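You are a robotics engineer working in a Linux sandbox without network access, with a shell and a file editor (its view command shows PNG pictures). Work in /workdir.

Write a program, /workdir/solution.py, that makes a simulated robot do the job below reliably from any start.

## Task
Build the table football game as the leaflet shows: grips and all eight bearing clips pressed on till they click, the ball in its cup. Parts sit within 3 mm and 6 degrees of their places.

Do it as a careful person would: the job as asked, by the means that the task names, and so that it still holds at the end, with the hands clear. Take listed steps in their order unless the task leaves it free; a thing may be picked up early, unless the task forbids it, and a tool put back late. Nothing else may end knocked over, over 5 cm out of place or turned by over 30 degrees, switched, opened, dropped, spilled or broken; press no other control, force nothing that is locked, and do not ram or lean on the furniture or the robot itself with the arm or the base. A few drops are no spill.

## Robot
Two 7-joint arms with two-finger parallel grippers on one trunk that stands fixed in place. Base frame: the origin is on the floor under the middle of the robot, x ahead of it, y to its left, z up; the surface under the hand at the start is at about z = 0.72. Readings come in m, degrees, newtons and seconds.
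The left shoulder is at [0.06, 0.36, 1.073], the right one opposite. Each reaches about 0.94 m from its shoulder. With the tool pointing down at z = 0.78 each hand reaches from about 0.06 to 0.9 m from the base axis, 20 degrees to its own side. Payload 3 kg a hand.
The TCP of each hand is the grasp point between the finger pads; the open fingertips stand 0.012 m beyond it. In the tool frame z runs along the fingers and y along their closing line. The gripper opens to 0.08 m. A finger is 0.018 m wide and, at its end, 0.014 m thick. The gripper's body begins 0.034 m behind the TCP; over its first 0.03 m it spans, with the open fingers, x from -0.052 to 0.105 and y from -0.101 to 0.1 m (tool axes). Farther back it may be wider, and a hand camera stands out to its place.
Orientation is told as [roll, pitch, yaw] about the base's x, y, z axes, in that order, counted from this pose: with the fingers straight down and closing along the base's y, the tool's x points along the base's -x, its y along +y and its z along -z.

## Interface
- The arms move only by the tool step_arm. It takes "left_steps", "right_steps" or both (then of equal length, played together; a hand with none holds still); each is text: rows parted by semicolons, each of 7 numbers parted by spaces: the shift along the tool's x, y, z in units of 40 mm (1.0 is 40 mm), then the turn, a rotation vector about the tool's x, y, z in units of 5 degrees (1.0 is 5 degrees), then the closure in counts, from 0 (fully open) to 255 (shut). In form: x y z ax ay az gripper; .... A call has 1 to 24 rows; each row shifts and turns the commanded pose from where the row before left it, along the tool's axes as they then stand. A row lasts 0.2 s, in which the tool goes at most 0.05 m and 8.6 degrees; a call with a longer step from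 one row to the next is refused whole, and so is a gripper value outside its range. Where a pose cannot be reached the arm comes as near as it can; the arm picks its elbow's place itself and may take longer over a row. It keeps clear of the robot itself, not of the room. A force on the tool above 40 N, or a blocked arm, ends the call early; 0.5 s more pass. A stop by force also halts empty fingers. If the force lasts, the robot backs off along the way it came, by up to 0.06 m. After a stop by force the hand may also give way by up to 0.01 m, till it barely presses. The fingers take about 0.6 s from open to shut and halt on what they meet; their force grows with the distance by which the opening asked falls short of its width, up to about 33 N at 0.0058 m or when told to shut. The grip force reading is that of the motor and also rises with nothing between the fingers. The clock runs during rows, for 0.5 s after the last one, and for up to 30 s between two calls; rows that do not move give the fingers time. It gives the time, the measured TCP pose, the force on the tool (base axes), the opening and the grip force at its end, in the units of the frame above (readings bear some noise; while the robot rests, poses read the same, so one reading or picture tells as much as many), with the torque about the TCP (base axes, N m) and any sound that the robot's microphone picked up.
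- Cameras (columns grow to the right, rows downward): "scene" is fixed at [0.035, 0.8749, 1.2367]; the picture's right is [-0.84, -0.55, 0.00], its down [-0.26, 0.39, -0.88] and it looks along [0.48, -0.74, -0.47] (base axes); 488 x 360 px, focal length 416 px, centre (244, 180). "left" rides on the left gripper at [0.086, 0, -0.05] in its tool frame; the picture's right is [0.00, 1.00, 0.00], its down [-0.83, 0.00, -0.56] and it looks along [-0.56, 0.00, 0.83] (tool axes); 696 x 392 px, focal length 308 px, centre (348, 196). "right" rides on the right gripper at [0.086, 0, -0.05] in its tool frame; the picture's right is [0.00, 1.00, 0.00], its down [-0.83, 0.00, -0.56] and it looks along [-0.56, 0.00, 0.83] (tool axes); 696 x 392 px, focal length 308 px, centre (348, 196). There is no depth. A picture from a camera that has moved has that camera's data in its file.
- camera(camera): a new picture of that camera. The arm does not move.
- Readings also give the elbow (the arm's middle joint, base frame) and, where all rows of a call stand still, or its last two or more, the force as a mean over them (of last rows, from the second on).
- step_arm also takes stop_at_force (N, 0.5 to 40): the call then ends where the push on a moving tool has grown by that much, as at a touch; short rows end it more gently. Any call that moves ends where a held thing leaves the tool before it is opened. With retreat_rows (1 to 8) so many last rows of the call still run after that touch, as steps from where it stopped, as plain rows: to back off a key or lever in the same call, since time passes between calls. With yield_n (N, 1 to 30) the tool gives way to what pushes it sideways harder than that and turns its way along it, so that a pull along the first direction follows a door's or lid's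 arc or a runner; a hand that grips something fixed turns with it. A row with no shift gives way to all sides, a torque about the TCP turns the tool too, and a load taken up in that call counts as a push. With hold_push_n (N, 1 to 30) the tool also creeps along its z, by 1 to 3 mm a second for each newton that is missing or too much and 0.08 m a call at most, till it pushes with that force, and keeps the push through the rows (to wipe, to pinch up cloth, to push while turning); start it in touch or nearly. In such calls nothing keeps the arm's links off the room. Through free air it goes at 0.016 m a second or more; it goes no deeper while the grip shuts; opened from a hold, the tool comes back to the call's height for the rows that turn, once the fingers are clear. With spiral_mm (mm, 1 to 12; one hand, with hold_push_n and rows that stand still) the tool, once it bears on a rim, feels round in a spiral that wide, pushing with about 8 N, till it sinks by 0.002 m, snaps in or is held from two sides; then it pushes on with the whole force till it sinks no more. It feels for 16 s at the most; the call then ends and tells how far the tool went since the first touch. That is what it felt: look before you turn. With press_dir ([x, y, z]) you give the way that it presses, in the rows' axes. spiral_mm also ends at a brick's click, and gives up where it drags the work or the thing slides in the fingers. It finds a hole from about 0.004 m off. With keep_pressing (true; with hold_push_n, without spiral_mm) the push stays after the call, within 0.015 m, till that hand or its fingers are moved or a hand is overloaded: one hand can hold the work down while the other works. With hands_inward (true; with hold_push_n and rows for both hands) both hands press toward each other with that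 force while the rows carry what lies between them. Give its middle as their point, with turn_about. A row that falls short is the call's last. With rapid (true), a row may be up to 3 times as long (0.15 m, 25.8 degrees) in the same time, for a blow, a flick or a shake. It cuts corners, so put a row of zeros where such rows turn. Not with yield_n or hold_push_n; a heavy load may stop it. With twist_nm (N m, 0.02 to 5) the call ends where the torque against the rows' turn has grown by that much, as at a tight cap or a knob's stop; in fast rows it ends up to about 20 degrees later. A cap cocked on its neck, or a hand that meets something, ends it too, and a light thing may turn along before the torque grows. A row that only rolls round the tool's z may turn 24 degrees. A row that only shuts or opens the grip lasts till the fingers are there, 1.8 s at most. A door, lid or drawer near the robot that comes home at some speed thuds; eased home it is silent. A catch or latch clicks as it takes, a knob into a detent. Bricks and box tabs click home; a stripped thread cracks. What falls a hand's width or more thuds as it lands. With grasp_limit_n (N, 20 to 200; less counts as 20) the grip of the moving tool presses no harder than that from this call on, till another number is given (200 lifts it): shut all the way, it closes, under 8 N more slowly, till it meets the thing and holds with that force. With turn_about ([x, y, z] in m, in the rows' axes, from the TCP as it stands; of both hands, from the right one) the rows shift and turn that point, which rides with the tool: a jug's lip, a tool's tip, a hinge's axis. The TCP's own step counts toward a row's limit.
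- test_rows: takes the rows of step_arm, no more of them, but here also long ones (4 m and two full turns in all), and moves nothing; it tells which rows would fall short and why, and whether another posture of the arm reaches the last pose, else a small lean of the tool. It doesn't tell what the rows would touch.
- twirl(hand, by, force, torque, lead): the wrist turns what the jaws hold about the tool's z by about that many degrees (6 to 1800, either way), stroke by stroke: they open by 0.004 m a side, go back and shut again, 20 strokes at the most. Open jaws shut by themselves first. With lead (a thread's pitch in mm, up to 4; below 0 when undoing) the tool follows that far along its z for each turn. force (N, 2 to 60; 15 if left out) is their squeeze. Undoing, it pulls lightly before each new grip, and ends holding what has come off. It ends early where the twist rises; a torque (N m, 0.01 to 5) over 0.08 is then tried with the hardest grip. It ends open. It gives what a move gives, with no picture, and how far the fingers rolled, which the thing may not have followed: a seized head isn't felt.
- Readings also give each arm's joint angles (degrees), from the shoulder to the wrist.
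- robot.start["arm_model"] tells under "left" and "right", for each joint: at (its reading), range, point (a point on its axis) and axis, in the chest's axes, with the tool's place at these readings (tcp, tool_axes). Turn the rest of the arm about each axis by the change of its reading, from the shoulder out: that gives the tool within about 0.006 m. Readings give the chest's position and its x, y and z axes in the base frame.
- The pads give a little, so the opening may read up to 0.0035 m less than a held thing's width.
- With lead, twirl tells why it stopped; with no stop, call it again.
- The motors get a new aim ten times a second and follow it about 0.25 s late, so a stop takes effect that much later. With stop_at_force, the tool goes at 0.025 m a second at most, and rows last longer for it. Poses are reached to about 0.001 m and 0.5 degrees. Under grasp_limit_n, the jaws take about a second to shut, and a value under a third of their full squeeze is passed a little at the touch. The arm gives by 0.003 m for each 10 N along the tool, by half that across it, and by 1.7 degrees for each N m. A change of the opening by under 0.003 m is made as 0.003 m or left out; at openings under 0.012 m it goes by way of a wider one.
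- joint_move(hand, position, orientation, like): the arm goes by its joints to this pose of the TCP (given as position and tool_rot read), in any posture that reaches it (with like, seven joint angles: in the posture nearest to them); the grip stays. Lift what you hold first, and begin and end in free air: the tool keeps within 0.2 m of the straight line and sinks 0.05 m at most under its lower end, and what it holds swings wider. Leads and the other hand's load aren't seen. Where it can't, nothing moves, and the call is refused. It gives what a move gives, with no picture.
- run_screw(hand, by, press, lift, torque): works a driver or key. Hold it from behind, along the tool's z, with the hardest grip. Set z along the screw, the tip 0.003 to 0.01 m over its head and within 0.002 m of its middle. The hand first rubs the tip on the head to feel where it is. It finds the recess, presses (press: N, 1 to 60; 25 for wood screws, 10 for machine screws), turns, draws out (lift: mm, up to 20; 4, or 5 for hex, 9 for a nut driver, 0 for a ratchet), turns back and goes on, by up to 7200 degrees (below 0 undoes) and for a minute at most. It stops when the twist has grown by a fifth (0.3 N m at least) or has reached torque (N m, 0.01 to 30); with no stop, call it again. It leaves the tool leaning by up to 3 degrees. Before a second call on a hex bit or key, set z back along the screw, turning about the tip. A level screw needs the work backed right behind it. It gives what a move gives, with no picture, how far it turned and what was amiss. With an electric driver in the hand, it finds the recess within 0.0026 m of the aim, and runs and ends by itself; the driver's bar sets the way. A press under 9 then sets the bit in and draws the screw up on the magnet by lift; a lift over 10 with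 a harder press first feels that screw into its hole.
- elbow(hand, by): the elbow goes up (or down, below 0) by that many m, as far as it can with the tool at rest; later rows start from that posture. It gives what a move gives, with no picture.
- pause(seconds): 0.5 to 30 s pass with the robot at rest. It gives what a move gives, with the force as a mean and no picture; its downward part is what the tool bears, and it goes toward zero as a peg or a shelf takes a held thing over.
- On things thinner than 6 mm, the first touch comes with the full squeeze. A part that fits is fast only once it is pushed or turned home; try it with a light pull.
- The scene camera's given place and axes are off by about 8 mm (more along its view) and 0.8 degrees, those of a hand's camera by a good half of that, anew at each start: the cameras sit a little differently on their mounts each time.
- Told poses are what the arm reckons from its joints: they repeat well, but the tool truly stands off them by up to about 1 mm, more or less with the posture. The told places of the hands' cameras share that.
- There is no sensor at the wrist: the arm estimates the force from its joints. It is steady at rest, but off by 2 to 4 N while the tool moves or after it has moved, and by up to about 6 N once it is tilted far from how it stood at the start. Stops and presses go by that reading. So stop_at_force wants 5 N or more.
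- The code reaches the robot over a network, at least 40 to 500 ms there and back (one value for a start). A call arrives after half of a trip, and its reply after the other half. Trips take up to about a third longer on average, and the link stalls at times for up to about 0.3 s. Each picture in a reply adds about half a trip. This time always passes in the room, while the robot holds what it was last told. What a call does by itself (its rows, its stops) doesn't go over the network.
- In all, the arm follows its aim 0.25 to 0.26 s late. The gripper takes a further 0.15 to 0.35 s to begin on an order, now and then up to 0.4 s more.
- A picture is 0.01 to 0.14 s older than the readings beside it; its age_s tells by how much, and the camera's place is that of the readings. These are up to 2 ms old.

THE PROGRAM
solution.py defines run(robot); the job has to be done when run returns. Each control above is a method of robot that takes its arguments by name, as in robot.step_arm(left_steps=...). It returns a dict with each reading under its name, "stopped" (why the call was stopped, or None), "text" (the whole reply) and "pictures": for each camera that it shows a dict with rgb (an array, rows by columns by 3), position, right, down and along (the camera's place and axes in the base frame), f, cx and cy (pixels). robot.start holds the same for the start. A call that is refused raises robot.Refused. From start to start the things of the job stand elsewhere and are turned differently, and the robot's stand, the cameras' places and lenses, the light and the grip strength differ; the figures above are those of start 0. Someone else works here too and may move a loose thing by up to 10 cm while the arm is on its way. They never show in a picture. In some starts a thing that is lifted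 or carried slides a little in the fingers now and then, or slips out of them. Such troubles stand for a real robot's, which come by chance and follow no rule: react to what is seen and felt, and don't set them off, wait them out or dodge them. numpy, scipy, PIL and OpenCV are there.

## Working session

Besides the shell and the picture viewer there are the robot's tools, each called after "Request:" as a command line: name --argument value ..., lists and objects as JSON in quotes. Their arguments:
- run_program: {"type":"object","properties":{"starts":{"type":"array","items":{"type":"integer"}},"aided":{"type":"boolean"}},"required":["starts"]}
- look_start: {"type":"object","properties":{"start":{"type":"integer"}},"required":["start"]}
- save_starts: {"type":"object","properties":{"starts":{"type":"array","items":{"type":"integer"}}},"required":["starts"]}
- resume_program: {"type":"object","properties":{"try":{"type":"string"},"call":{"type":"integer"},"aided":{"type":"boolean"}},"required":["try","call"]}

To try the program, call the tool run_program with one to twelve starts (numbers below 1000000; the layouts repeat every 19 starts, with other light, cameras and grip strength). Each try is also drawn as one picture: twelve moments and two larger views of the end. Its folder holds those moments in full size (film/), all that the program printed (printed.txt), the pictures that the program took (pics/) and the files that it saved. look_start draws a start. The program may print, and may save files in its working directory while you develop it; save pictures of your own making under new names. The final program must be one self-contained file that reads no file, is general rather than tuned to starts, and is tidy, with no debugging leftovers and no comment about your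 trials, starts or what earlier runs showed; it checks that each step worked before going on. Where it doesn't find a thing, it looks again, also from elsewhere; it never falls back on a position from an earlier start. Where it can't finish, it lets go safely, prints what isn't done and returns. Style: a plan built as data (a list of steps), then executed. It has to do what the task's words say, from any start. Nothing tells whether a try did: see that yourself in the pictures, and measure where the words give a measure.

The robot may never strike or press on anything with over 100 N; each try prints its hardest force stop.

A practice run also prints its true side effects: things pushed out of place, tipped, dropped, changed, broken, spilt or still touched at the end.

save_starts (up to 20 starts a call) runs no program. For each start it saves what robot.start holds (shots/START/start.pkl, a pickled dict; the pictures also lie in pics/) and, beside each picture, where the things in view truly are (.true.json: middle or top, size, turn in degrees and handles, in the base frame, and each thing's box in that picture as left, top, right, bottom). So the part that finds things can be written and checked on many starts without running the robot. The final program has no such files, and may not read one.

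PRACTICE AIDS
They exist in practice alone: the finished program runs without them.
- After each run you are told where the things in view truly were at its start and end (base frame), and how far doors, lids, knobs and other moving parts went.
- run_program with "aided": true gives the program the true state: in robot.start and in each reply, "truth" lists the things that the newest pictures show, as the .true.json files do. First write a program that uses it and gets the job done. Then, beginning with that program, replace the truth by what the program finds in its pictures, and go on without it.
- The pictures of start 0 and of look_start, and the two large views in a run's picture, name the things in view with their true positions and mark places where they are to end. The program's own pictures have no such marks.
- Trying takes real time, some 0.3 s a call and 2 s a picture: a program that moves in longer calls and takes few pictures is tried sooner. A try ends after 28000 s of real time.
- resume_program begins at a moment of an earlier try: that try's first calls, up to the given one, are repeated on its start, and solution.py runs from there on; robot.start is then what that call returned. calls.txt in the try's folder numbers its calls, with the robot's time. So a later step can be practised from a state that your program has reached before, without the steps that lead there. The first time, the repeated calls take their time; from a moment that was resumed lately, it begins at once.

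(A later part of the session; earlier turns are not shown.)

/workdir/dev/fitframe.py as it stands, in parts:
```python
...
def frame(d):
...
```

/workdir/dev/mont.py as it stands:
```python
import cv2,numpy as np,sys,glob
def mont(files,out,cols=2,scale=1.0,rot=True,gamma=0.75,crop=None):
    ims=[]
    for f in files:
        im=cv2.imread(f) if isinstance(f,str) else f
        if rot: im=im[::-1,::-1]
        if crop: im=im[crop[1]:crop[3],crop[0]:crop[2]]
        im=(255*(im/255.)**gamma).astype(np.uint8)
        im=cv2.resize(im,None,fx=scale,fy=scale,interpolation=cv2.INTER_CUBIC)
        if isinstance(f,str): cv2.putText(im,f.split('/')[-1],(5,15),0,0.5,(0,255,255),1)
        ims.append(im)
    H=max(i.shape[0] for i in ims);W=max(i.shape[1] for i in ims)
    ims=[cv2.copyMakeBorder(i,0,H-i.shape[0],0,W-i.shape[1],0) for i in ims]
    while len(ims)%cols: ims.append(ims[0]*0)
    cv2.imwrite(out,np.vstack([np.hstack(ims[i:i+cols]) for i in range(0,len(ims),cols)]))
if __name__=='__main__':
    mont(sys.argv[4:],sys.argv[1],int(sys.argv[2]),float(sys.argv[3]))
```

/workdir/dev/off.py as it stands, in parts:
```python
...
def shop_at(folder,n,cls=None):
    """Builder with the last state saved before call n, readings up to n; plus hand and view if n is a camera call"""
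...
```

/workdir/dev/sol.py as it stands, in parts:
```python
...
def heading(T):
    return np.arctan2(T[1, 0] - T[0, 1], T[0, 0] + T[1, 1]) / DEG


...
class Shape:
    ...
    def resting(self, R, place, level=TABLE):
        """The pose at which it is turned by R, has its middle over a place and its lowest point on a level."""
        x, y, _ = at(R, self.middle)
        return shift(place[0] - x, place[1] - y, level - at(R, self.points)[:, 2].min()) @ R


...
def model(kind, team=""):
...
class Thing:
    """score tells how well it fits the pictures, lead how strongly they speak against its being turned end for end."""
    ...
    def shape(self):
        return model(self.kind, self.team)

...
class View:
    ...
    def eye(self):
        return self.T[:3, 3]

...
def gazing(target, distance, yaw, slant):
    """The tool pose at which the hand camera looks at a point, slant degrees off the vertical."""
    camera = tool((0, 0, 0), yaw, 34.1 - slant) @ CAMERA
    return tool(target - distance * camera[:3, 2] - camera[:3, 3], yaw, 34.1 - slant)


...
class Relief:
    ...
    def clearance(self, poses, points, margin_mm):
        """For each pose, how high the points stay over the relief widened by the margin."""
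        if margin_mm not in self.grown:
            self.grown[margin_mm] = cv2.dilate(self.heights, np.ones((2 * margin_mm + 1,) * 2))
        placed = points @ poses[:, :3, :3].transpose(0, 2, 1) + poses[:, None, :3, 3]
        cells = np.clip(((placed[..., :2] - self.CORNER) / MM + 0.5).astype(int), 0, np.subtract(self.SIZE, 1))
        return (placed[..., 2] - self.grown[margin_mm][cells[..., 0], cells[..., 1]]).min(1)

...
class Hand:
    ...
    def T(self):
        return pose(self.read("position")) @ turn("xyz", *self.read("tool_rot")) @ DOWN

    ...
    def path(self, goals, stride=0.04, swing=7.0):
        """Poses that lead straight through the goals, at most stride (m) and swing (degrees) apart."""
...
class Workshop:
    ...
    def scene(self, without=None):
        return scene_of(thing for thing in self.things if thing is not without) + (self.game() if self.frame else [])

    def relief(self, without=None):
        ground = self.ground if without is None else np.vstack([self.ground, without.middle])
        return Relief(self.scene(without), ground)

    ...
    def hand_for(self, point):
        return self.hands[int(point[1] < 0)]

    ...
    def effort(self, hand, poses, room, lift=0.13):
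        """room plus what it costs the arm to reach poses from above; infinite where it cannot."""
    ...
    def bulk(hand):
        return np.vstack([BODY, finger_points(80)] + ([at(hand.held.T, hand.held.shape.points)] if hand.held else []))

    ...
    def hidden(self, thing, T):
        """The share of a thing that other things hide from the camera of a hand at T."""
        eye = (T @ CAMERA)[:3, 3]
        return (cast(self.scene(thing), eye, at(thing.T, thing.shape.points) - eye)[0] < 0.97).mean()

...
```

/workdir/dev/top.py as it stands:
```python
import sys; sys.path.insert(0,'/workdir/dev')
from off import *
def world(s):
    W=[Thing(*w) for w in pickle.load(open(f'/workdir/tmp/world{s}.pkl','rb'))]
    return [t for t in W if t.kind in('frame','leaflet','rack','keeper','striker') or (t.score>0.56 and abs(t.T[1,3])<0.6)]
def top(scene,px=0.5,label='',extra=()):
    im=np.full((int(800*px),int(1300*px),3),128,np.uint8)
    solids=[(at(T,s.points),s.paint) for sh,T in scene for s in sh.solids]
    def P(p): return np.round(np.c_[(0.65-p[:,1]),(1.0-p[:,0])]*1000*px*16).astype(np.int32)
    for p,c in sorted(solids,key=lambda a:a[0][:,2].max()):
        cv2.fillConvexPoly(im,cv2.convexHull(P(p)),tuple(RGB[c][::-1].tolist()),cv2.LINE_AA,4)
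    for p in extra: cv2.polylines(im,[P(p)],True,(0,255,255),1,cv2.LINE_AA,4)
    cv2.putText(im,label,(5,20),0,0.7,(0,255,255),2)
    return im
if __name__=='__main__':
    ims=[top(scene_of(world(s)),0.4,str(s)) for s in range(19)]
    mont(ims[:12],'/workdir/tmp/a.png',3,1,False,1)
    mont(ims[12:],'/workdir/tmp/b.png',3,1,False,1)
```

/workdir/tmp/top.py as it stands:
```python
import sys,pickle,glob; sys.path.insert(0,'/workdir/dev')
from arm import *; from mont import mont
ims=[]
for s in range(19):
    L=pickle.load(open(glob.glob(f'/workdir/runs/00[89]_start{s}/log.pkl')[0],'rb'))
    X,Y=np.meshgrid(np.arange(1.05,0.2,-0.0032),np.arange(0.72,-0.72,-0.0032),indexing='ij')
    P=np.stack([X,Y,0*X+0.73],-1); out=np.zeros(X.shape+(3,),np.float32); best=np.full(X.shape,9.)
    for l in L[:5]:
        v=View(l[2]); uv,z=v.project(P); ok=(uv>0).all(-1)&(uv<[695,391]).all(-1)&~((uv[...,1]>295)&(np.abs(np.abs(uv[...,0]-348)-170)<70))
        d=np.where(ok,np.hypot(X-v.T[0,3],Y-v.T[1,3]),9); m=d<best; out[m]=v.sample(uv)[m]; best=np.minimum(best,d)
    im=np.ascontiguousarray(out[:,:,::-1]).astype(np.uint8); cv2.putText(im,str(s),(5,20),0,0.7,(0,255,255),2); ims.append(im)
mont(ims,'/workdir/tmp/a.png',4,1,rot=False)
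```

```bash
cd /workdir; cat dev/parts/i_builder.py dev/parts/j_plan.py
```

```text
# ---------------------------------------------------------------- building

CLICK_LIMIT = 35

# Offsets (mm) from a seat, across the way in, that are tried in turn.
OFFSETS = {"goal": [(1.3, 0), (1.3, 1), (1.3, -1), (2.6, 0), (2.6, 1.8), (2.6, -1.8), (4, 0)],
           "rod": [(x, 0) for x in (0, 0.7, -0.7, 1.4, -1.4, 2.2, -2.2)],
           "clip": sorted(product((0, 1.5, -1.5, 2.9, -2.9), (0, 0.9, -0.9, 1.8, -1.8)),
                          key=lambda offset: np.hypot(offset[0], 1.5 * offset[1]))[:21],
           "grip": [(0, 0), *ring(1.1, 6), *ring(2.1, 10)]}


class Socket:
    """A seat as the holding hand sees it. Its z points back along the way in; lengths are in mm."""

    def __init__(self, hand, seat):
        self.hand, self.seat = hand, seat
        self.axes = turn("x", -90) if hand.held.kind == "grip" else np.eye(4)
        self.inward = -(seat @ self.axes)[:3, 2]

    def tool(self, x, y, height):
        return self.seat @ shift(*at(self.axes, np.multiply((x, y, height), MM))) @ inv(self.hand.held.T)

    @property
    def height(self):
        return (self.tool(0, 0, 0)[:3, 3] - self.hand.T[:3, 3]) @ self.inward / MM

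    def enter(self, offsets, start, end, enough, after_miss=lambda: None):
        """Feels its way in from start toward end till the part is lower than enough; gives the offset that did it."""
        hand = self.hand
        for offset in offsets:
            hand.feel(self.tool(*offset, start))
            hand.feel(self.tool(*offset, end), 0.002)
            if hand.slipped:
                raise Trouble(f"the {hand.held.kind} has slipped out")
            log('enter', offset, f'h{self.height:.1f}', (inv(self.seat @ self.axes) @ hand.T @ hand.held.T)[:2, 3] * 1000)  # DBG
            if self.height < enough:
                return offset
            start = min(start, self.height + 8)
            hand.move(self.tool(*offset, start))
            after_miss()
        raise Trouble(f"the {hand.held.kind} does not go in")


class Builder(Handler):
    """The steps of the plan. Each one checks its result and raises Trouble if it is wanting."""

    def look_round(self, step):
        self.survey()

    def make_room(self, step=None):
        """Stands up the small parts that have toppled, and moves those that would be hard to get at once goals and rods are in."""
        settled = set()
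        for _ in range(40):
            thing = next((thing for thing in self.things if thing.kind in ("clip", "grip", "ball")
                          and thing.score > 0.55 and thing not in settled), None)
            if not thing:
                return
            ways = self.any_ways(building_grasps(thing.kind))
            fixed = [other for other in self.things if other.kind in ("rack", "leaflet", "ring")]
            relief = Relief(scene_of(fixed) + self.game() + self.to_come(), np.vstack([self.ground, thing.middle]))
            if self.best_way(thing, ways, relief) or not self.relay(thing, ways):
                settled.add(thing)

    def bring(self, step):
        """Fetches a step's part and holds it over its seat, measured afresh."""
        way = self.fetch(step)
        hand, T = way.hand, self.frame.T
        for _ in range(4):
            goal = self.hover(hand, T @ way.seat @ lead_in(step.kind) @ inv(hand.held.T))
            self.travel(hand, goal)
            view = hand.view()
            self.check_load(hand, view)
            before, T = self.frame.T, self.measure_frame(hand, view)
            if T is None:
                T = self.frame.T
            elif gap(before, T)[0] < 0.004:
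                if gap(hand.aim, goal)[0] > 0.001:
                    self.travel(hand, goal)
                    self.check_load(hand, hand.view())
                return hand, Socket(hand, T @ way.seat)
        raise Trouble("the frame could not be measured")

    def record(self, step):
        self.built[step] = Thing(step.kind, step.team, seats(step)[0])

    def finish(self, step, hand, seat):
        """Lets go of a part and makes sure that it sits."""
        thing = self.let_go(hand)
        view = hand.view()
        if thing.kind in MEN:
            result = self.fit_rod(thing.shape, seat, view, sag=3)
        else:
            result = fit([view], thing.shape, seat, spread(1.5, 0.5, 0.5, 1.5), (6, 4, 3, 2), self.scene(), creases=thing.kind == "goal")
        log('seated', thing.kind, f'{result.score:.2f}', result.count, twist(inv(seat) @ result.T) * 1000)  # DBG
        show(view, [(thing.shape, result.T)], 'seated')  # DBG
        if result.score < (0.35 if thing.kind == "goal" else 0.55) or result.T[2, 3] > seat[2, 3] + 0.004:
            self.fallen.add(thing.name)
            raise Trouble(f"the {thing.kind} is not seen in its seat")
        self.record(step)

    def lower_goal(self, step):
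        """Comes down clear of the pocket's rim, then moves back against it, off the pitch's edge."""
        hand, socket = self.bring(step)
        _, aside = socket.enter(OFFSETS["goal"], 57, -2.5, 6.5)
        edge = socket.height
        if edge > 1.2:
            hand.move(socket.tool(1.3, aside, edge + 1.5))
            socket.enter([(x, aside) for x in (-0.4, -1.2, -2.2, -3.4)], edge + 1.5, edge - 7, max(1.2, edge - 1.8))
        self.finish(step, hand, socket.seat)

    def lay_rod(self, step):
        hand, socket = self.bring(step)
        socket.enter(OFFSETS["rod"], 25, -4, 3.5)
        self.finish(step, hand, socket.seat)

    def press_on(self, step, hand, inward):
        """Pushes harder and harder, giving way to the sides, till it clicks or the force is at its limit."""
        rest, start = hand.force, hand.T
        while not hand.clicked and gap(start, hand.T)[0] < 0.022:
            force = hand.force - rest
            push = -force @ inward
            if push > CLICK_LIMIT or hand.play([pose(inward * 1.5 * MM + (force + push * inward) * 0.06 * MM) @ hand.aim])["stopped"]:
                break
        log('pressed', hand.clicked, f'{-(hand.force - rest) @ inward:.0f}N', f'{gap(start, hand.T)[0] * 1000:.1f}mm')  # DBG
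        hand.play([hand.T] * 2)
        if hand.clicked:
            self.record(step)

    def press_clip(self, step):
        hand, socket = self.bring(step)
        socket.enter(OFFSETS["clip"], 17, -2, 8.3)
        self.press_on(step, hand, socket.inward)
        if not hand.clicked:
            raise Trouble("the clip did not click")
        self.let_go(hand)

    def setback(self, step):
        """How far a rod has to be slid toward its cap for its grip to have room before the tip."""
        around = Relief(scene_of(thing for thing in self.things if thing.kind not in LOOSE))
        for distance in (0, 0.008, 0.016):
            start = self.frame.T @ seats(step)[0] @ lead_in("grip") @ shift(y=-distance)
            if around.clearance(start[None], model("grip", step.team).points, 4)[0] > 0:
                break
        return distance

    def press_grip(self, step):
        """The other hand's shut fingers stand behind the rod's cap and take the push."""
        self.set_rod(step, -self.setback(step), 3 * MM, 90 * DEG)
        hand, socket = self.bring(step)
        brace = self.other(hand)
        behind = [socket.seat @ inv(GRIP_ON_ROD) @ tool((0, (CAP_END - 9) * MM, PAD), yaw) for yaw in (90, -90)]
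        stand = behind[self.effort(brace, np.array(behind), np.array([0, 0.5])).argmin()]
        clear = pose(socket.inward * 0.007) @ stand

        def take_stand():
            brace.aim = brace.T
            brace.approach(stand)

        brace.set_opening(0, now=False)
        self.travel(brace, self.hover(brace, clear), alone=False)
        brace.approach(clear)
        take_stand()
        hand.approach(socket.tool(0, 0, BORE + 6))
        socket.enter(OFFSETS["grip"], BORE + 6, -6, 12, take_stand)
        self.press_on(step, hand, socket.inward)
        hand.move(socket.tool(0, 0, 0), settle=True)
        brace.aim = brace.T
        brace.move(clear, self.hover(brace, clear))
        if not hand.clicked:
            hand.feel(socket.tool(0, 0, BORE + 30), force=12)
            raise Trouble("the grip did not click")
        self.laid_rod(step).T = rod_seat(*step.rod)
        home = self.frame.T @ self.built[step].T
        hand.feel(socket.tool(0, 0, (socket.seat - home)[:3, 3] @ socket.inward / MM))
        self.let_go(hand)

    def fit_rod(self, shape, seat, view, sag=0.3):
        """A rod in its bearings, where it may have slid and rolled, and may lie higher by sag (mm)."""
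        others = [item for item in self.scene() if item[0] is not shape]
        freedom = np.array([0.5 * MM, 6 * MM, sag * MM, sag * MM / 0.09, 8 * DEG, 1e-6])
        starts = [seat @ shift(y=y * MM) @ turn("y", lean) for y, lean in product((0, -9, 9, -18, 18), (0, -15, 15, -42, 42))]
        return max((fit([view], shape, T, freedom, (10, 6, 4, 2), others, T) for T in starts), key=lambda result: result.score)

    def set_rod(self, step, wanted, play, most_lean):
        """Slides a rod till it is within play of the wanted shift from its middle, and its men lean no more than they may.

        Pinching a man stands him upright; the rod is then left leaning on its slot's side, so that it keeps so.
        """
        grasps = [grasp_at((0, y, 4), yaw, 0, 10.8, 22, roll=0) for y, yaw in product(MEN[step.rod[0]], (90, -90))]
        rod, seat = self.laid_rod(step), rod_seat(*step.rod)
        relief = Relief([item for item in self.scene() if item[0] is not rod.shape], self.ground)
        ways = self.any_ways(grasps)
        way = ways[self.pick_costs([self.frame.T @ rod.T], ways, relief).argmin()]
        hand = way.hand
        for aside in (1, -1, 1.6, -1.6, 2.2, -2.2, 0):
            hand.set_opening(0.08, now=False)
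            self.travel(hand, raised(self.frame.T @ rod.T @ way.grasp.T, 0.1))
            view = hand.view()
            T = self.measure_frame(hand, view)
            if T is None:
                continue
            result = self.fit_rod(rod.shape, T @ seat, view)
            _, slide, _, _, lean, _ = twist(inv(T @ seat) @ result.T)
            log('rod', f'{result.score:.2f}', result.count, f'{slide * 1000:.1f}mm {lean / DEG:.1f}deg', 'next', aside)  # DBG
            show(view, [(rod.shape, result.T)], 'rod')  # DBG
            if result.score < 0.45:
                raise Trouble("the rod is not seen in its bearings")
            rod.T = seat @ shift(y=slide)
            if abs(slide - wanted) < play and abs(lean) < most_lean:
                return
            start, end = T @ rod.T, T @ seat @ shift(y=wanted)
            hand.set_opening(way.grasp.opening, now=False)
            hand.move(self.hover(hand, start @ way.grasp.T))
            hand.approach(start @ way.grasp.T)
            hand.set_opening(0)
            hand.feel(end @ way.grasp.T, 0.003, 10)
            hand.move(end @ shift(aside * MM) @ turn("y", 1.5 * np.sign(aside)) @ way.grasp.T, settle=True)
            hand.set_opening(way.grasp.opening)
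            hand.move(self.hover(hand, hand.aim))
        raise Trouble("the rod does not stay as it is set")

    def straighten(self, step):
        self.set_rod(step, 0, 1.5 * MM, 4 * DEG)

    def place_ball(self, step):
        hand, socket = self.bring(step)
        socket.enter([(0, 0)], 10, -4, 6)
        self.finish(step, hand, socket.seat)

    def clear_hands(self, step):
        for hand in self.hands:
            if not hand.parked:
                self.park(hand)

    def free_hands(self):
        """Lifts both hands clear and sets down what they hold."""
        for hand in self.hands:
            if hand.held and hand.clicked:
                self.let_go(hand)
            if hand.held:
                self.fallen.add(hand.held.name)
            if hand.slipped:
                hand.held = None
            if not hand.held and not hand.parked:
                hand.set_opening(min(0.08, hand.opening + 0.008))
            if at(hand.aim, self.bulk(hand))[:, 2].min() < SAFE_LEVEL:
                hand.feel(self.hover(hand, hand.aim), force=15)
        for hand in self.hands:
            load = hand.held
            if load:
                place = self.choose_spot(hand, load, load.grasp, [])
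                self.set_down(hand, load.home if place is None else place)

    def recover(self):
        """After a trouble: frees the hands, looks at the place again and picks up what has fallen."""
        hand = self.last_trip[0]
        where, dropped = hand.T[:3, 3], hand.slipped and hand.held
        if not dropped:
            self.bad_trips.append(self.last_trip)
        self.free_hands()
        self.look_again(where)
        if dropped:
            self.search(lambda: self.missing(dropped.name, 0.5) <= 0, where)
        if self.fallen:
            self.make_room()


# ---------------------------------------------------------------- the plan

RODS = sorted(SLOTS, key=lambda rod: rod[1] != "red")
PLAN = [
    Step("look_round"),
    Step("make_room"),
    *(Step("lower_goal", "goal", team) for team in ("red", "blue")),
    Step("make_room"),
    *(Step("lay_rod", *rod) for rod in RODS),
    *(Step("press_clip", "clip", rod=rod, wall=wall) for wall in (1, -1) for rod in SLOTS),
    *(Step("press_grip", "grip", rod[1], rod) for rod in RODS),
    *(Step("straighten", rod=rod) for rod in SLOTS),
    Step("place_ball", "ball"),
    Step("clear_hands"),
]
OPTIONAL = {"make_room", "straighten"}
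TRIES = 6


def carry_out(builder, step):
    """Tries a step till it has worked; tells whether it has."""
    builder.bad_trips.clear()
    for _ in range(TRIES):
        try:
            if builder.upset and builder.ground is not None:
                builder.recover()
            builder.upset = False
            if step not in builder.built:
                getattr(builder, step.action)(step)
            return True
        except (Trouble, ValueError, cv2.error) as trouble:  # the latter two: a picture that makes no sense
            if not isinstance(trouble, Trouble): print(__import__('traceback').format_exc()[-900:])  # DBG
            builder.upset = True
            print(f"{step}: {trouble}")
            log('TROUBLE', step, trouble)  # DBG
    return False


def run(robot):
    builder, undone = Builder(robot), []
    for step in PLAN:
        stuck = any(earlier.action not in OPTIONAL for earlier in undone)
        if (stuck and step.action != "clear_hands") or not carry_out(builder, step):
            undone.append(step)
    print("Not done: " + "; ".join(map(str, undone)) if undone else "The game is built.")
```

```bash
cd /workdir; grep -n "class Thing" -A48 dev/parts/*.py | cut -d- -f3- | head -70; grep -h "examined\|alike" runs/028_start143/trace.txt | cut -c1-200 | head -60
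```

```text
dev/parts/b_models.py:170:class Thing:
    """score tells how well it fits the pictures, lead how strongly they speak against its being turned end for end."""
    kind: str
    team: str
    T: np.ndarray
    score: float = 0.0
    lead: float = 0.0

    @property
    def name(self):
        return self.kind, self.team

    @property
    def shape(self):
        return model(self.kind, self.team)

    @property
    def middle(self):
        return at(self.T, self.shape.middle)

    @property
    def rest(self):
        """The index in RESTS of the side that it lies on."""
        return int(np.argmax([rest[2, :3] @ self.T[2, :3] for rest in RESTS]))

    @property
    def upright(self):
        """Whether it lies the way up in which it is built in."""
        return self.T[2, 2] > 0.8

    def flat(self):
        """Its pose if it lay flat on the table."""
        rest = RESTS[self.rest]
        return self.shape.resting(turn("z", heading(self.T @ inv(rest))) @ rest, self.middle)


def scene_of(things):
    return [(thing.shape, thing.T) for thing in things]


   # alike [(0, 0.4, 292), (1, 0.41, 363), (5, 0.35, 264), (2, 0.39, 325)]
   # alike [(0, 0.69, 778), (1, 0.68, 738), (5, 0.66, 687), (2, 0.66, 702)]
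   # examined ('clip', '') [0.4254, -0.1861, 0.729] 0 2 ->
   # alike [(3, 0.51, 488), (3, 0.4, 331), (3, 0.33, 253), (3, 0.32, 227)]
   # examined ('clip', '') [0.6625, -0.1608, 0.729] 0 4 ->
   # alike [(3, 0.52, 511), (3, 0.42, 410), (3, 0.38, 370), (3, 0.53, 523)]
   # examined ('clip', '') [0.5259, -0.355, 0.7205] 3 4 ->
   # alike [(0, 0.81, -26), (0, 0.98, 38)]
   # examined ('grip', 'red') [0.5224, -0.3447, 0.73] 0 4 -> [0.5222, -0.345, 0.73] 0 0.9807 64.255 | rod grip true[-0.2, -0.0, 0.0] tilt90 h20
   # alike [(0, 0.64, 612), (1, 0.43, 391), (5, 0.35, 288), (2, 0.74, 765)]
   # alike [(0, 0.89, 926), (1, 0.66, 684), (5, 0.46, 441), (2, 0.59, 593)]
   # alike [(0, 0.65, 723), (1, 0.64, 669), (5, 0.65, 683), (2, 0.68, 740)]
   # examined ('clip', '') [0.4267, -0.1868, 0.729] 0 2 ->
   # alike [(0, 0.7, 792), (1, 0.72, 805), (5, 0.66, 698), (2, 0.64, 706)]
   # examined ('clip', '') [0.4266, -0.1869, 0.729] 0 2 ->
   # alike [(0, 0.4, 325), (1, 0.4, 364), (5, 0.29, 194), (2, 0.38, 322)]
   # alike [(3, 0.45, 430), (3, 0.26, 214), (3, 0.2, 143), (3, 0.2, 142)]
   # alike [(0, 0.68, 672), (1, 0.38, 372), (5, 0.3, 279), (2, 0.42, 376)]
   # examined ('clip', '') [0.8004, -0.1999, 0.7876] 0 1 ->
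   # alike [(3, 0.44, 424), (3, 0.39, 371), (3, 0.54, 540), (3, 0.35, 325)]
   # examined ('clip', '') [0.4041, 0.0265, 0.7289] 3 4 ->
   # alike [(3, 0.55, 544), (3, 0.5, 492), (3, 0.52, 499), (3, 0.52, 507)]
   # examined ('clip', '') [0.7897, 0.0157, 0.771] 3 1 ->
   # alike [(3, 0.44, 418), (3, 0.31, 282), (3, 0.19, 166), (3, 0.39, 381)]
   # examined ('clip', '') [0.4795, 0.3641, 0.729] 0 4 ->
   # alike [(0, 0.54, 523), (1, 0.4, 380), (5, 0.45, 423), (2, 0.6, 604)]
   # examined ('clip', '') [0.7918, 0.0356, 0.7741] 2 1 ->
   # alike [(3, 0.46, 414), (3, 0.41, 378), (3, 0.48, 415), (3, 0.52, 480)]
   # examined ('clip', '') [0.4128, 0.4384, 0.7466] 3 4 ->
   # alike [(3, 0.43, 398), (3, 0.58, 566), (3, 0.43, 419), (3, 0.58, 548)]
   # alike [(3, 0.45, 304), (3, 0.41, 221), (3, 0.37, 188), (3, 0.35, 114)]
   # examined ('clip', '') [0.3988, 0.3815, 0.7235] 3 4 ->
   # alike [(0, 0.79, 109), (0, 0.73, -109)]
   # examined ('grip', 'blue') [0.4943, 0.3672, 0.73] 0 4 -> [0.4949, 0.3674, 0.73] 0 0.7875 218.3789 | rod grip true[0.1, -0.4, 0.0] tilt90 h20
   # alike [(0, 0.49, 452), (1, 0.52, 493), (5, 0.48, 425), (2, 0.35, 302)]
   # examined ('clip', '') [0.7188, -0.0888, 0.7712] 1 4 ->
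   # examined ('clip', '') [0.4239, -0.1825, 0.729] 0 2 ->
   # alike [(0, 0.43, 339), (1, 0.6, 567), (5, 0.49, 417), (2, 0.39, 292)]
   # examined ('clip', '') [0.7121, -0.1091, 0.8044] 1 4 ->
   # alike [(0, 0.77, 773), (1, 0.26, 255), (5, 0.79, 793), (2, 0.76, 772)]
   # examined ('clip', '') [0.6475, 0.0183, 0.8147] 5 4 ->
   # alike [(0, 0.74, 728), (1, 0.56, 524), (5, 0.47, 418), (2, 0.65, 667)]
   # alike [(0, 0.62, 668), (1, 0.62, 668), (5, 0.62, 632), (2, 0.63, 676)]
   # examined ('clip', '') [0.426, -0.1856, 0.729] 0 2 ->
   # alike [(3, 0.51, 498), (3, 0.28, 268), (3, 0.41, 403), (3, 0.4, 386)]
   # examined ('clip', '') [0.7985, 0.049, 0.7762] 3 1 ->
   # alike [(0, 0.58, 574), (1, 0.4, 384), (5, 0.31, 285), (2, 0.48, 459)]
   # alike [(3, 0.53, 493), (3, 0.33, 252), (3, 0.37, 293), (3, 0.4, 341)]
   # alike [(3, 0.43, 375), (3, 0.3, 217), (3, 0.37, 314), (3, 0.49, 437)]
   # alike [(3, 0.59, 581), (3, 0.5, 482), (3, 0.55, 550), (3, 0.46, 440)]
   # alike [(3, 0.45, 434), (3, 0.26, 215), (3, 0.22, 165), (3, 0.2, 141)]
   # alike [(0, 0.7, 788), (1, 0.71, 787), (5, 0.68, 708), (2, 0.7, 766)]
   # examined ('clip', '') [0.4245, -0.1859, 0.729] 0 2 ->
   # alike [(0, 0.41, 338), (1, 0.4, 384), (5, 0.46, 399), (2, 0.39, 346)]
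   # alike [(0, 0.64, 684), (1, 0.64, 627), (5, 0.67, 692), (2, 0.7, 731)]
   # alike [(0, 0.56, 494), (1, 0.56, 522), (5, 0.31, 244), (2, 0.32, 242)]
   # examined ('clip', '') [0.7129, -0.0031, 0.7707] 1 4 ->
   # alike [(0, 0.43, 318), (1, 0.46, 388), (5, 0.26, 137), (2, 0.36, 288)]
   # alike [(0, 0.58, 576), (1, 0.5, 478), (5, 0.39, 376), (2, 0.48, 464)]
   # examined ('clip', '') [0.4837, 0.3385, 0.7308] 0 4 ->
```

```bash
cd /workdir; grep -h "examined\|alike" runs/028_start138/trace.txt runs/028_start144/trace.txt | cut -c1-200 | head -70
```

```text
   # alike [(0, 0.4, 348), (1, 0.31, 250), (5, 0.33, 267), (2, 0.4, 360)]
   # alike [(0, 0.88, 916), (1, 0.47, 477), (5, 0.51, 528), (2, 0.87, 902)]
   # examined ('clip', '') [0.4935, 0.0822, 0.729] 0 1 ->
   # alike [(0, 0.8, 843), (1, 0.67, 702), (5, 0.93, 999), (2, 0.83, 845)]
   # examined ('clip', '') [0.4934, 0.0829, 0.729] 5 1 ->
   # alike [(3, 0.5, 459), (3, 0.46, 416), (3, 0.34, 295), (3, 0.25, 171)]
   # alike [(3, 0.55, 426), (3, 0.3, 42), (3, 0.33, 134), (3, 0.26, -14)]
   # examined ('clip', '') [0.4294, -0.3679, 0.729] 0 4 -> [0.4248, -0.3689, 0.7254] 3 0.5472 292.1875 | rod grip true[-19.8, -9.1, 4.6] tilt90 h20
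   # alike [(0, 0.43, 351), (1, 0.23, 170), (5, 0.29, 218), (2, 0.29, 228)]
   # alike [(0, 0.88, 916), (1, 0.4, 405), (5, 0.54, 556), (2, 0.91, 942)]
   # examined ('clip', '') [0.4946, 0.0867, 0.72] 2 1 ->
   # examined ('clip', '') [0.4937, 0.0823, 0.729] 0 1 ->
   # alike [(0, 0.78, 824), (1, 0.67, 695), (5, 0.94, 997), (2, 0.86, 881)]
   # examined ('clip', '') [0.4934, 0.0829, 0.729] 5 1 ->
   # alike [(3, 0.47, 422), (3, 0.39, 343), (3, 0.26, 192), (3, 0.28, 200)]
   # alike [(3, 0.42, 359), (3, 0.19, 81), (3, 0.23, 146), (3, 0.21, 108)]
   # alike [(3, 0.72, 731), (3, 0.4, 392), (3, 0.54, 538), (3, 0.73, 725)]
   # examined ('clip', '') [0.819, 0.0343, 0.8279] 3 1 ->
   # alike [(3, 0.48, 439), (3, 0.19, 100), (3, 0.26, 170), (3, 0.35, 270)]
   # alike [(3, 0.43, 381), (3, 0.35, 282), (3, 0.28, 203), (3, 0.28, 202)]
   # examined ('clip', '') [0.66, -0.1472, 0.729] 0 4 ->
   # alike [(0, 0.57, 537), (1, 0.58, 552), (5, 0.37, 295), (2, 0.54, 494)]
   # examined ('clip', '') [0.7497, 0.0415, 0.8315] 1 4 ->
   # alike [(0, 0.52, 498), (1, 0.64, 624), (5, 0.42, 386), (2, 0.37, 334)]
   # examined ('clip', '') [0.9182, -0.3202, 0.7884] 1 0 ->
   # alike [(0, 0.57, 542), (1, 0.49, 466), (5, 0.6, 592), (2, 0.54, 510)]
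   # examined ('clip', '') [0.6358, 0.3928, 0.7126] 5 4 ->
   # examined ('clip', '') [0.4941, 0.0824, 0.729] 0 1 ->
   # examined ('clip', '') [0.7403, 0.0198, 0.729] 0 1 ->
   # alike [(0, 0.47, 382), (1, 0.25, 159), (5, 0.27, 163), (2, 0.38, 329)]
   # alike [(0, 0.49, 431), (1, 0.25, 191), (5, 0.35, 299), (2, 0.4, 348)]
   # alike [(0, 0.47, 406), (1, 0.13, 51), (5, 0.32, 250), (2, 0.35, 274)]
   # examined ('clip', '') [0.5884, -0.4943, 0.729] 0 1 ->
   # alike [(3, 0.44, 394), (3, 0.13, 29), (3, 0.16, 57), (3, 0.24, 151)]
   # alike [(0, 0.67, 662), (1, 0.65, 651), (5, 0.28, 255), (2, 0.26, 252)]
   # examined ('clip', '') [0.752, -0.1461, 0.729] 0 1 ->
   # examined ('clip', '') [0.6336, 0.1789, 0.729] 0 4 ->
   # alike [(0, 0.77, 860), (1, 0.73, 808), (5, 0.91, 1034), (2, 0.75, 789)]
   # examined ('clip', '') [0.4935, 0.083, 0.729] 5 1 ->
   # examined ('clip', '') [0.4932, 0.0828, 0.729] 0 1 ->
   # alike [(0, 0.41, 369), (1, 0.4, 378), (5, 0.3, 267), (2, 0.43, 403)]
   # alike [(0, 0.42, 353), (1, 0.39, 375), (5, 0.43, 386), (2, 0.58, 577)]
   # alike [(3, 0.53, 496), (3, 0.37, 337), (3, 0.38, 337), (3, 0.53, 515)]
   # examined ('clip', '') [0.7883, -0.2312, 0.7628] 3 1 ->
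   # alike [(3, 0.43, 381), (3, 0.27, 196), (3, 0.27, 199), (3, 0.26, 196)]
   # alike [(3, 0.58, 576), (3, 0.47, 417), (3, 0.61, 609), (3, 0.56, 537)]
   # alike [(0, 0.77, 775), (1, 0.71, 711), (5, 0.48, 459), (2, 0.66, 672)]
   # alike [(0, 0.41, 270), (1, 0.44, 351), (5, 0.3, 131), (2, 0.53, 485)]
   # examined ('clip', '') [0.7666, -0.0175, 0.7906] 0 3 -> [0.7603, -0.0209, 0.7851] 2 0.5254 134.0074 | blue goal true[-56.3, -15.1, -28.1] tilt0 h48
   # alike [(0, 0.47, 427), (1, 0.29, 227), (5, 0.35, 309), (2, 0.57, 550)]
   # alike [(0, 0.87, 908), (1, 0.4, 410), (5, 0.54, 558), (2, 0.92, 944)]
   # examined ('clip', '') [0.4945, 0.0863, 0.7203] 2 1 ->
   # examined ('clip', '') [0.7485, -0.0667, 0.729] 0 1 ->
   # alike [(0, 0.79, 824), (1, 0.69, 710), (5, 0.91, 974), (2, 0.83, 848)]
   # examined ('clip', '') [0.4933, 0.0825, 0.729] 5 1 ->
   # examined ('clip', '') [0.4932, 0.082, 0.729] 0 1 ->
   # alike [(3, 0.54, 500), (3, 0.46, 399), (3, 0.29, 217), (3, 0.24, 150)]
   # alike [(0, 0.42, 323), (1, 0.26, 180), (5, 0.26, 211), (2, 0.36, 280)]
   # alike [(0, 0.5, 441), (1, 0.3, 246), (5, 0.21, 128), (2, 0.37, 311)]
   # examined ('clip', '') [0.6528, -0.1486, 0.7427] 0 4 ->
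   # alike [(3, 0.48, 438), (3, 0.3, 211), (3, 0.17, 93), (3, 0.27, 207)]
   # alike [(3, 0.48, 445), (3, 0.24, 172), (3, 0.28, 217), (3, 0.33, 276)]
   # examined ('clip', '') [0.4999, -0.1516, 0.729] 0 2 ->
   # alike [(0, 0.64, 647), (1, 0.23, 228), (5, 0.24, 234), (2, 0.61, 620)]
   # examined ('clip', '') [0.8147, 0.0535, 0.8269] 0 1 ->
   # alike [(3, 0.45, 404), (3, 0.24, 168), (3, 0.16, 81), (3, 0.25, 194)]
   # alike [(3, 0.6, 622), (3, 0.66, 682), (3, 0.68, 639), (3, 0.35, 293)]
   # examined ('clip', '') [0.4282, 0.2829, 0.7955] 3 4 ->
   # examined ('clip', '') [0.4944, 0.0823, 0.729] 0 1 ->
   # alike [(0, 0.47, 389), (1, 0.29, 204), (5, 0.22, 116), (2, 0.33, 271)]
```

```bash
cd /workdir; grep -c "examined" runs/028_start1*/trace.txt; grep -n "0.4934, 0.0829" runs/028_start138/trace.txt runs/028_start144/trace.txt | cut -c1-150; cat dev/off.py | head -70; cat dev/t_plan.py | head -60
```

```text
runs/028_start136/trace.txt:3
runs/028_start137/trace.txt:2
runs/028_start138/trace.txt:99
runs/028_start139/trace.txt:1
runs/028_start140/trace.txt:5
runs/028_start141/trace.txt:5
runs/028_start142/trace.txt:3
runs/028_start143/trace.txt:35
runs/028_start144/trace.txt:39
runs/028_start145/trace.txt:1
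runs/028_start146/trace.txt:6
runs/028_start147/trace.txt:2
runs/028_start138/trace.txt:715:   # examined ('clip', '') [0.4934, 0.0829, 0.729] 5 1 ->
runs/028_start138/trace.txt:795:   # examined ('clip', '') [0.4934, 0.0829, 0.729] 5 1 ->
import sys,pickle,glob,time; sys.path.insert(0,'/workdir/dev')
from sol import *
from mont import mont
np.set_printoptions(precision=3,suppress=True,linewidth=200)
def survey(s): return pickle.load(open(glob.glob(f'/workdir/runs/00[89]_start{s}/log.pkl')[0],'rb'))
def tcp(r,side): return pose(r[side+'_position'])@turn('xyz',*r[side+'_tool_rot'])@DOWN
def view_of(e,fix=np.eye(4)):
    side,r,p,t=e
    return View(p,fix,[(fingers_model(r[side+'_grip_width']),tcp(r,side))])
def draw(view, things, scale=2, creases=True, gamma=0.8):
    im = (255 * (view.image[:, :, ::-1] / 255.) ** gamma).astype(np.uint8)
    im = cv2.resize(im, None, fx=scale, fy=scale, interpolation=cv2.INTER_CUBIC)
    for k, (shape, T) in enumerate(things):
        o = view.outline(shape, T, things[:k] + things[k + 1:], spacing=2.5, creases=creases)
        for uv, p in zip(o.pixels, o.paints):
            cv2.circle(im, tuple(int(v) for v in ((uv + 0.5) * scale - 0.5) * 16), 10, (0, 255, 255) if p[0] != p[1] else (255, 0, 255), -1, cv2.LINE_AA, 4)
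    return im
def showmaps(v):
    im=np.full(v.image.shape,110.)
    for n,c in dict(red=(0,0,255),blue=(255,60,0),green=(0,200,0),wood=(60,170,220),black=(0,0,0),white=(255,255,255)).items():
        im+=v.colours[n][...,None]*(np.array(c)-110.)
    im[v.covered(v.hand)]*=0.6
    return np.clip(im,0,255).astype(np.uint8)
def residuals(view,shape,T,others,scale=2,reach=4,creases=False):
    im = (255 * (view.image[:, :, ::-1] / 255.) ** 0.8).astype(np.uint8)
    im = cv2.resize(im, None, fx=scale, fy=scale, interpolation=cv2.INTER_CUBIC)
    o=view.search(view.outline(shape,T,others,creases=creases),reach)
    for uv,n,d,s in zip(o.pixels,o.normals,o.offsets,o.strength):
        P=lambda p: tuple(int(v) for v in ((p + 0.5) * scale - 0.5) * 16)
        c=(255,0,255) if s<6 else (0,255,0) if abs(d)<0.6 else (0,255,255) if abs(d)<1.2 else (0,0,255)
        cv2.circle(im,P(uv),14,c,-1,cv2.LINE_AA,4)
        if s>=6 and abs(d)>0.6: cv2.line(im,P(uv),P(uv+n*d*4),c,1,cv2.LINE_AA,4)
    return im
def recall(folder,n,state):
    """(shop, hand, view) for camera call n of a recorded run; state = (folder,n) of a saved state"""
    import harness,sol
    st=pickle.load(open(glob.glob(f'/workdir/runs/{state[0]}*/state_{state[1]}.pkl')[0],'rb'))
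    L=harness.load(glob.glob(f'/workdir/runs/{folder}')[0])
    last=max(int(l.split()[0]) for l in open(glob.glob(f'/workdir/runs/{folder}/trace.txt')[0]) if l[0].isdigit())
    k=len(L)-1-(last-n)
    class R: start=dict(st['readings']); Refused=Exception
    shop=Workshop(R); shop.__dict__.update(st['shop'])
    for h,d in zip(shop.hands,st['hands']): h.__dict__.update(d)
    for name,a,r in L[1:k+1]:
        if isinstance(r,dict): shop.readings.update({x:y for x,y in r.items() if x!='pictures'})
    name,a,r=L[k]; hand=shop.hands[a['camera']=='right']
    return shop,hand,hand.view(harness.unpack(r)['pictures'][hand.side])
def states(folder):
    return sorted(int(f.split('_')[-1][:-4]) for f in glob.glob(glob.glob(f'/workdir/runs/{folder}')[0]+'/state_*.pkl'))
_L={}
def shop_at(folder,n,cls=None):
    """Builder with the last state saved before call n, readings up to n; plus hand and view if n is a camera call"""
    import harness,sol
    path=glob.glob(f'/workdir/runs/{folder}')[0]
    k0=max([k for k in states(folder) if k<=n] or [states(folder)[0]])
    st=pickle.load(open(f'{path}/state_{k0}.pkl','rb'))
    if path not in _L: _L[path]=harness.load(path)
    L=_L[path]
    last=max(int(l.split()[0]) for l in open(path+'/trace.txt') if l[0].isdigit())
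    k=len(L)-1-(last-n)
    class R: start=dict(st['readings']); Refused=Exception
    shop=(cls or Builder)(R); shop.__dict__.update(st['shop'])
    for h,d in zip(shop.hands,st['hands']): h.__dict__.update(d)
    for name,a,r in L[1:k+1]:
        if isinstance(r,dict): shop.readings.update({x:y for x,y in r.items() if x!='pictures'})
    name,a,r=L[k]
    if name!='camera': return shop,None,None
    hand=shop.hands[a['camera']=='right']
    return shop,hand,hand.view(harness.unpack(r)['pictures'][hand.side])
def cams(folder):
"""offline: plans every step on the detected worlds"""
import sys; sys.path.insert(0,'/workdir/dev')
from top import *
from multiprocessing import Pool
cv2.setNumThreads(1)
class R:
    Refused=Exception
    def __init__(s,n): s.start=pickle.load(open(f'/workdir/shots/{n}/start.pkl','rb'))
class Dry(Builder):
    out=''
    def search(s,*a,**k): pass
    def take(s,hand,thing,grasp):
        s.cost=s.pick_costs([thing.T],[Way(0,hand,grasp)],s.relief(thing))[0,0]
        s.things.remove(thing); hand.held=Load(thing.kind,thing.team,inv(grasp.shut),thing.score,0,grasp); return True
    def set_down(s,hand,place):
        l=hand.held; hand.held=None; s.things.append(Thing(l.kind,l.team,place,l.score)); s.out+=f' <{l.kind[:2]}{s.cost:.1f}>'
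def plan(W,n=0):
    shop=Dry(R(n)); shop.frame=W[0]; shop.things=[t for t in W[1:] if t.kind not in LOOSE]; shop.edge=0.25; shop.note([t for t in W[1:] if t.kind in LOOSE]); t0=time.time()
    for step in PLAN:
        try:
            if step.action=='make_room': shop.make_room(step)
            if not step.kind: continue
            way=shop.fetch(step); way.hand.held=None; shop.built[step]=Thing(step.kind,step.team,seats(step)[0])
            if shop.cost>2.2 or way.cost>2.2: shop.out+=f' {step.kind[:2]}{shop.cost:.1f}/{way.cost:.1f}'
        except Trouble as e: shop.out+=f' [{e}]'
    return f'{time.time()-t0:.0f}s'+shop.out
def one(n): return f'{n}: '+plan(world(n),n)
if __name__=='__main__':
    with Pool(2) as p:
        for l in p.imap(one,[int(a) for a in sys.argv[1:]] or range(19)): print(l,flush=True)
```

```bash
cd /workdir; export OMP_NUM_THREADS=1 OPENBLAS_NUM_THREADS=1; sed -n 700,718p runs/028_start138/trace.txt | cut -c1-170; cat > /tmp/q.py <<'E'
import sys; sys.path.insert(0,'/workdir/dev')
from off import *
from top import top
import re
n=[int(l.split()[0]) for l in open('/workdir/runs/028_start138/trace.txt').readlines()[:715] if l[0].isdigit()][-1]
shop,_,_=shop_at('028_start138',n)
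t=Thing('clip','',model('clip').resting(np.eye(4),(0.4934,0.0829)))
hand=shop.hand_for(t.middle); shop.things.append(t); size=np.ptp(t.shape.points)
print(shop.frame.T[:3,3],heading(shop.frame.T),len(shop.built))
for yaw in (-160,-80,0,75):
    poses=np.array([gazing(np.array(t.middle),*w) for w in product(np.add((0.13,0.18),size/2),np.add(yaw,(0,22,-22)),(45,33,20))])
    cl=shop.relief().clearance(poses,shop.bulk(hand),20)
    print(yaw,np.round(cl,3)); print('  hid',np.round([shop.hidden(t,T) for T in poses],2)); print('  eff',np.round(shop.effort(hand,poses,np.zeros(len(poses))),1))
cv2.imwrite('/workdir/tmp/a.png',top(shop.scene(),.8,'138',[]))
E
python /tmp/q.py
```

```text
   # examined ('clip', '') [0.4935, 0.0822, 0.729] 0 1 ->
   # noted 
   # noted clip:0.52@298,-92(no)
513 step_arm  t818.6 l p[485.8, 126.7, 869.7] r[0.2, -10.8, -80.1] F[-1.2, -0.2, -0.6] w79.9 
514 joint_move  t820.3 l p[550.8, 173.2, 934.4] r[-0.2, 19.1, -90.1] F[-1.5, -1.5, -1.2] w79.9 
515 step_arm  t821.4 l p[550.5, 172.8, 934.0] r[-0.2, 19.0, -90.1] F[-1.4, -1.4, -1.2] w79.9 
516 camera left
517 joint_move  t824.0 l p[537.0, 159.1, 933.6] r[-0.1, 19.2, 0.0] F[-0.9, 2.4, -2.1] w79.9 
518 step_arm  t825.2 l p[537.3, 159.1, 934.1] r[-0.1, 19.2, -0.1] F[-1.1, 2.2, -1.9] w79.9 
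519 camera left
   # fallen options [0.8, 0.8, 0.62, 0.62, 0.59, 0.54, 0.47, 0.47] 34
   # alike [(0, 0.8, 843), (1, 0.67, 702), (5, 0.93, 999), (2, 0.83, 845)]
520 joint_move  t835.0 l p[485.5, 127.2, 870.0] r[0.0, -11.0, -79.9] F[-1.1, 1.2, -0.5] w79.9 
521 step_arm  t836.1 l p[485.6, 126.7, 834.0] r[-0.1, -10.9, -79.9] F[0.0, 0.4, -1.7] w79.9 
522 camera left
   # examined ('clip', '') [0.4934, 0.0829, 0.729] 5 1 ->
   # noted 
   # noted clip:0.75@493,83(no)
523 step_arm  t838.7 l p[485.7, 126.9, 869.6] r[-0.1, -10.9, -79.9] F[-0.4, 1.1, -3.1] w79.9 
[ 0.551 -0.041  0.72 ] 2.0209604919914255 13
-160 [-0.021 -0.019 -0.023 -0.021 -0.019 -0.023 -0.02  -0.018 -0.023  0.014  0.023  0.024  0.014  0.023  0.023  0.014  0.023  0.024]
  hid [0.   0.15 0.08 0.   0.22 0.2  0.   0.   0.05 0.   0.2  0.05 0.   0.15 0.12 0.   0.15 0.05]
  eff [0.  0.  0.2 0.  0.  0.1 0.  0.  0.2 0.  0.  0.1 0.  0.  0.1 0.  0.  0.1]
-80 [-0.017 -0.019 -0.024 -0.02  -0.018 -0.024 -0.02  -0.019 -0.024  0.039  0.042  0.023  0.035  0.024  0.024  0.083  0.044  0.023]
  hid [0.   0.   0.   0.   0.   0.   0.   0.   0.   0.   0.   0.   0.   0.   0.   0.   0.05 0.  ]
  eff [0.1 0.  0.1 0.  0.  0.  0.1 0.  0.1 0.1 0.  0.1 0.1 0.  0.  0.  0.  0.1]
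0 [-0.02  -0.018 -0.024 -0.02  -0.019 -0.024 -0.02  -0.018 -0.023  0.016  0.024  0.024  0.016  0.024  0.023  0.016  0.024  0.024]
  hid [0.15 0.02 0.   0.42 0.   0.   0.   0.   0.   0.08 0.12 0.   0.45 0.1  0.   0.   0.   0.  ]
  eff [0.1 0.  0.  0.1 0.  0.  0.  0.  0.  0.1 0.  0.  0.1 0.  0.  0.  0.  0. ]
75 [-0.021 -0.019 -0.02  -0.021 -0.018 -0.003 -0.021 -0.019 -0.024  0.014  0.023  0.023  0.014  0.023  0.027  0.016  0.023  0.023]
  hid [1.   1.   0.05 1.   1.   0.38 1.   0.9  0.   1.   1.   0.25 1.   1.   0.45 1.   0.88 0.  ]
  eff [1.  0.2 0.1 1.5 inf 0.5 0.1 0.  0.  1.1 0.6 0.1 1.2 2.3 1.5 0.3 0.  0. ]
```

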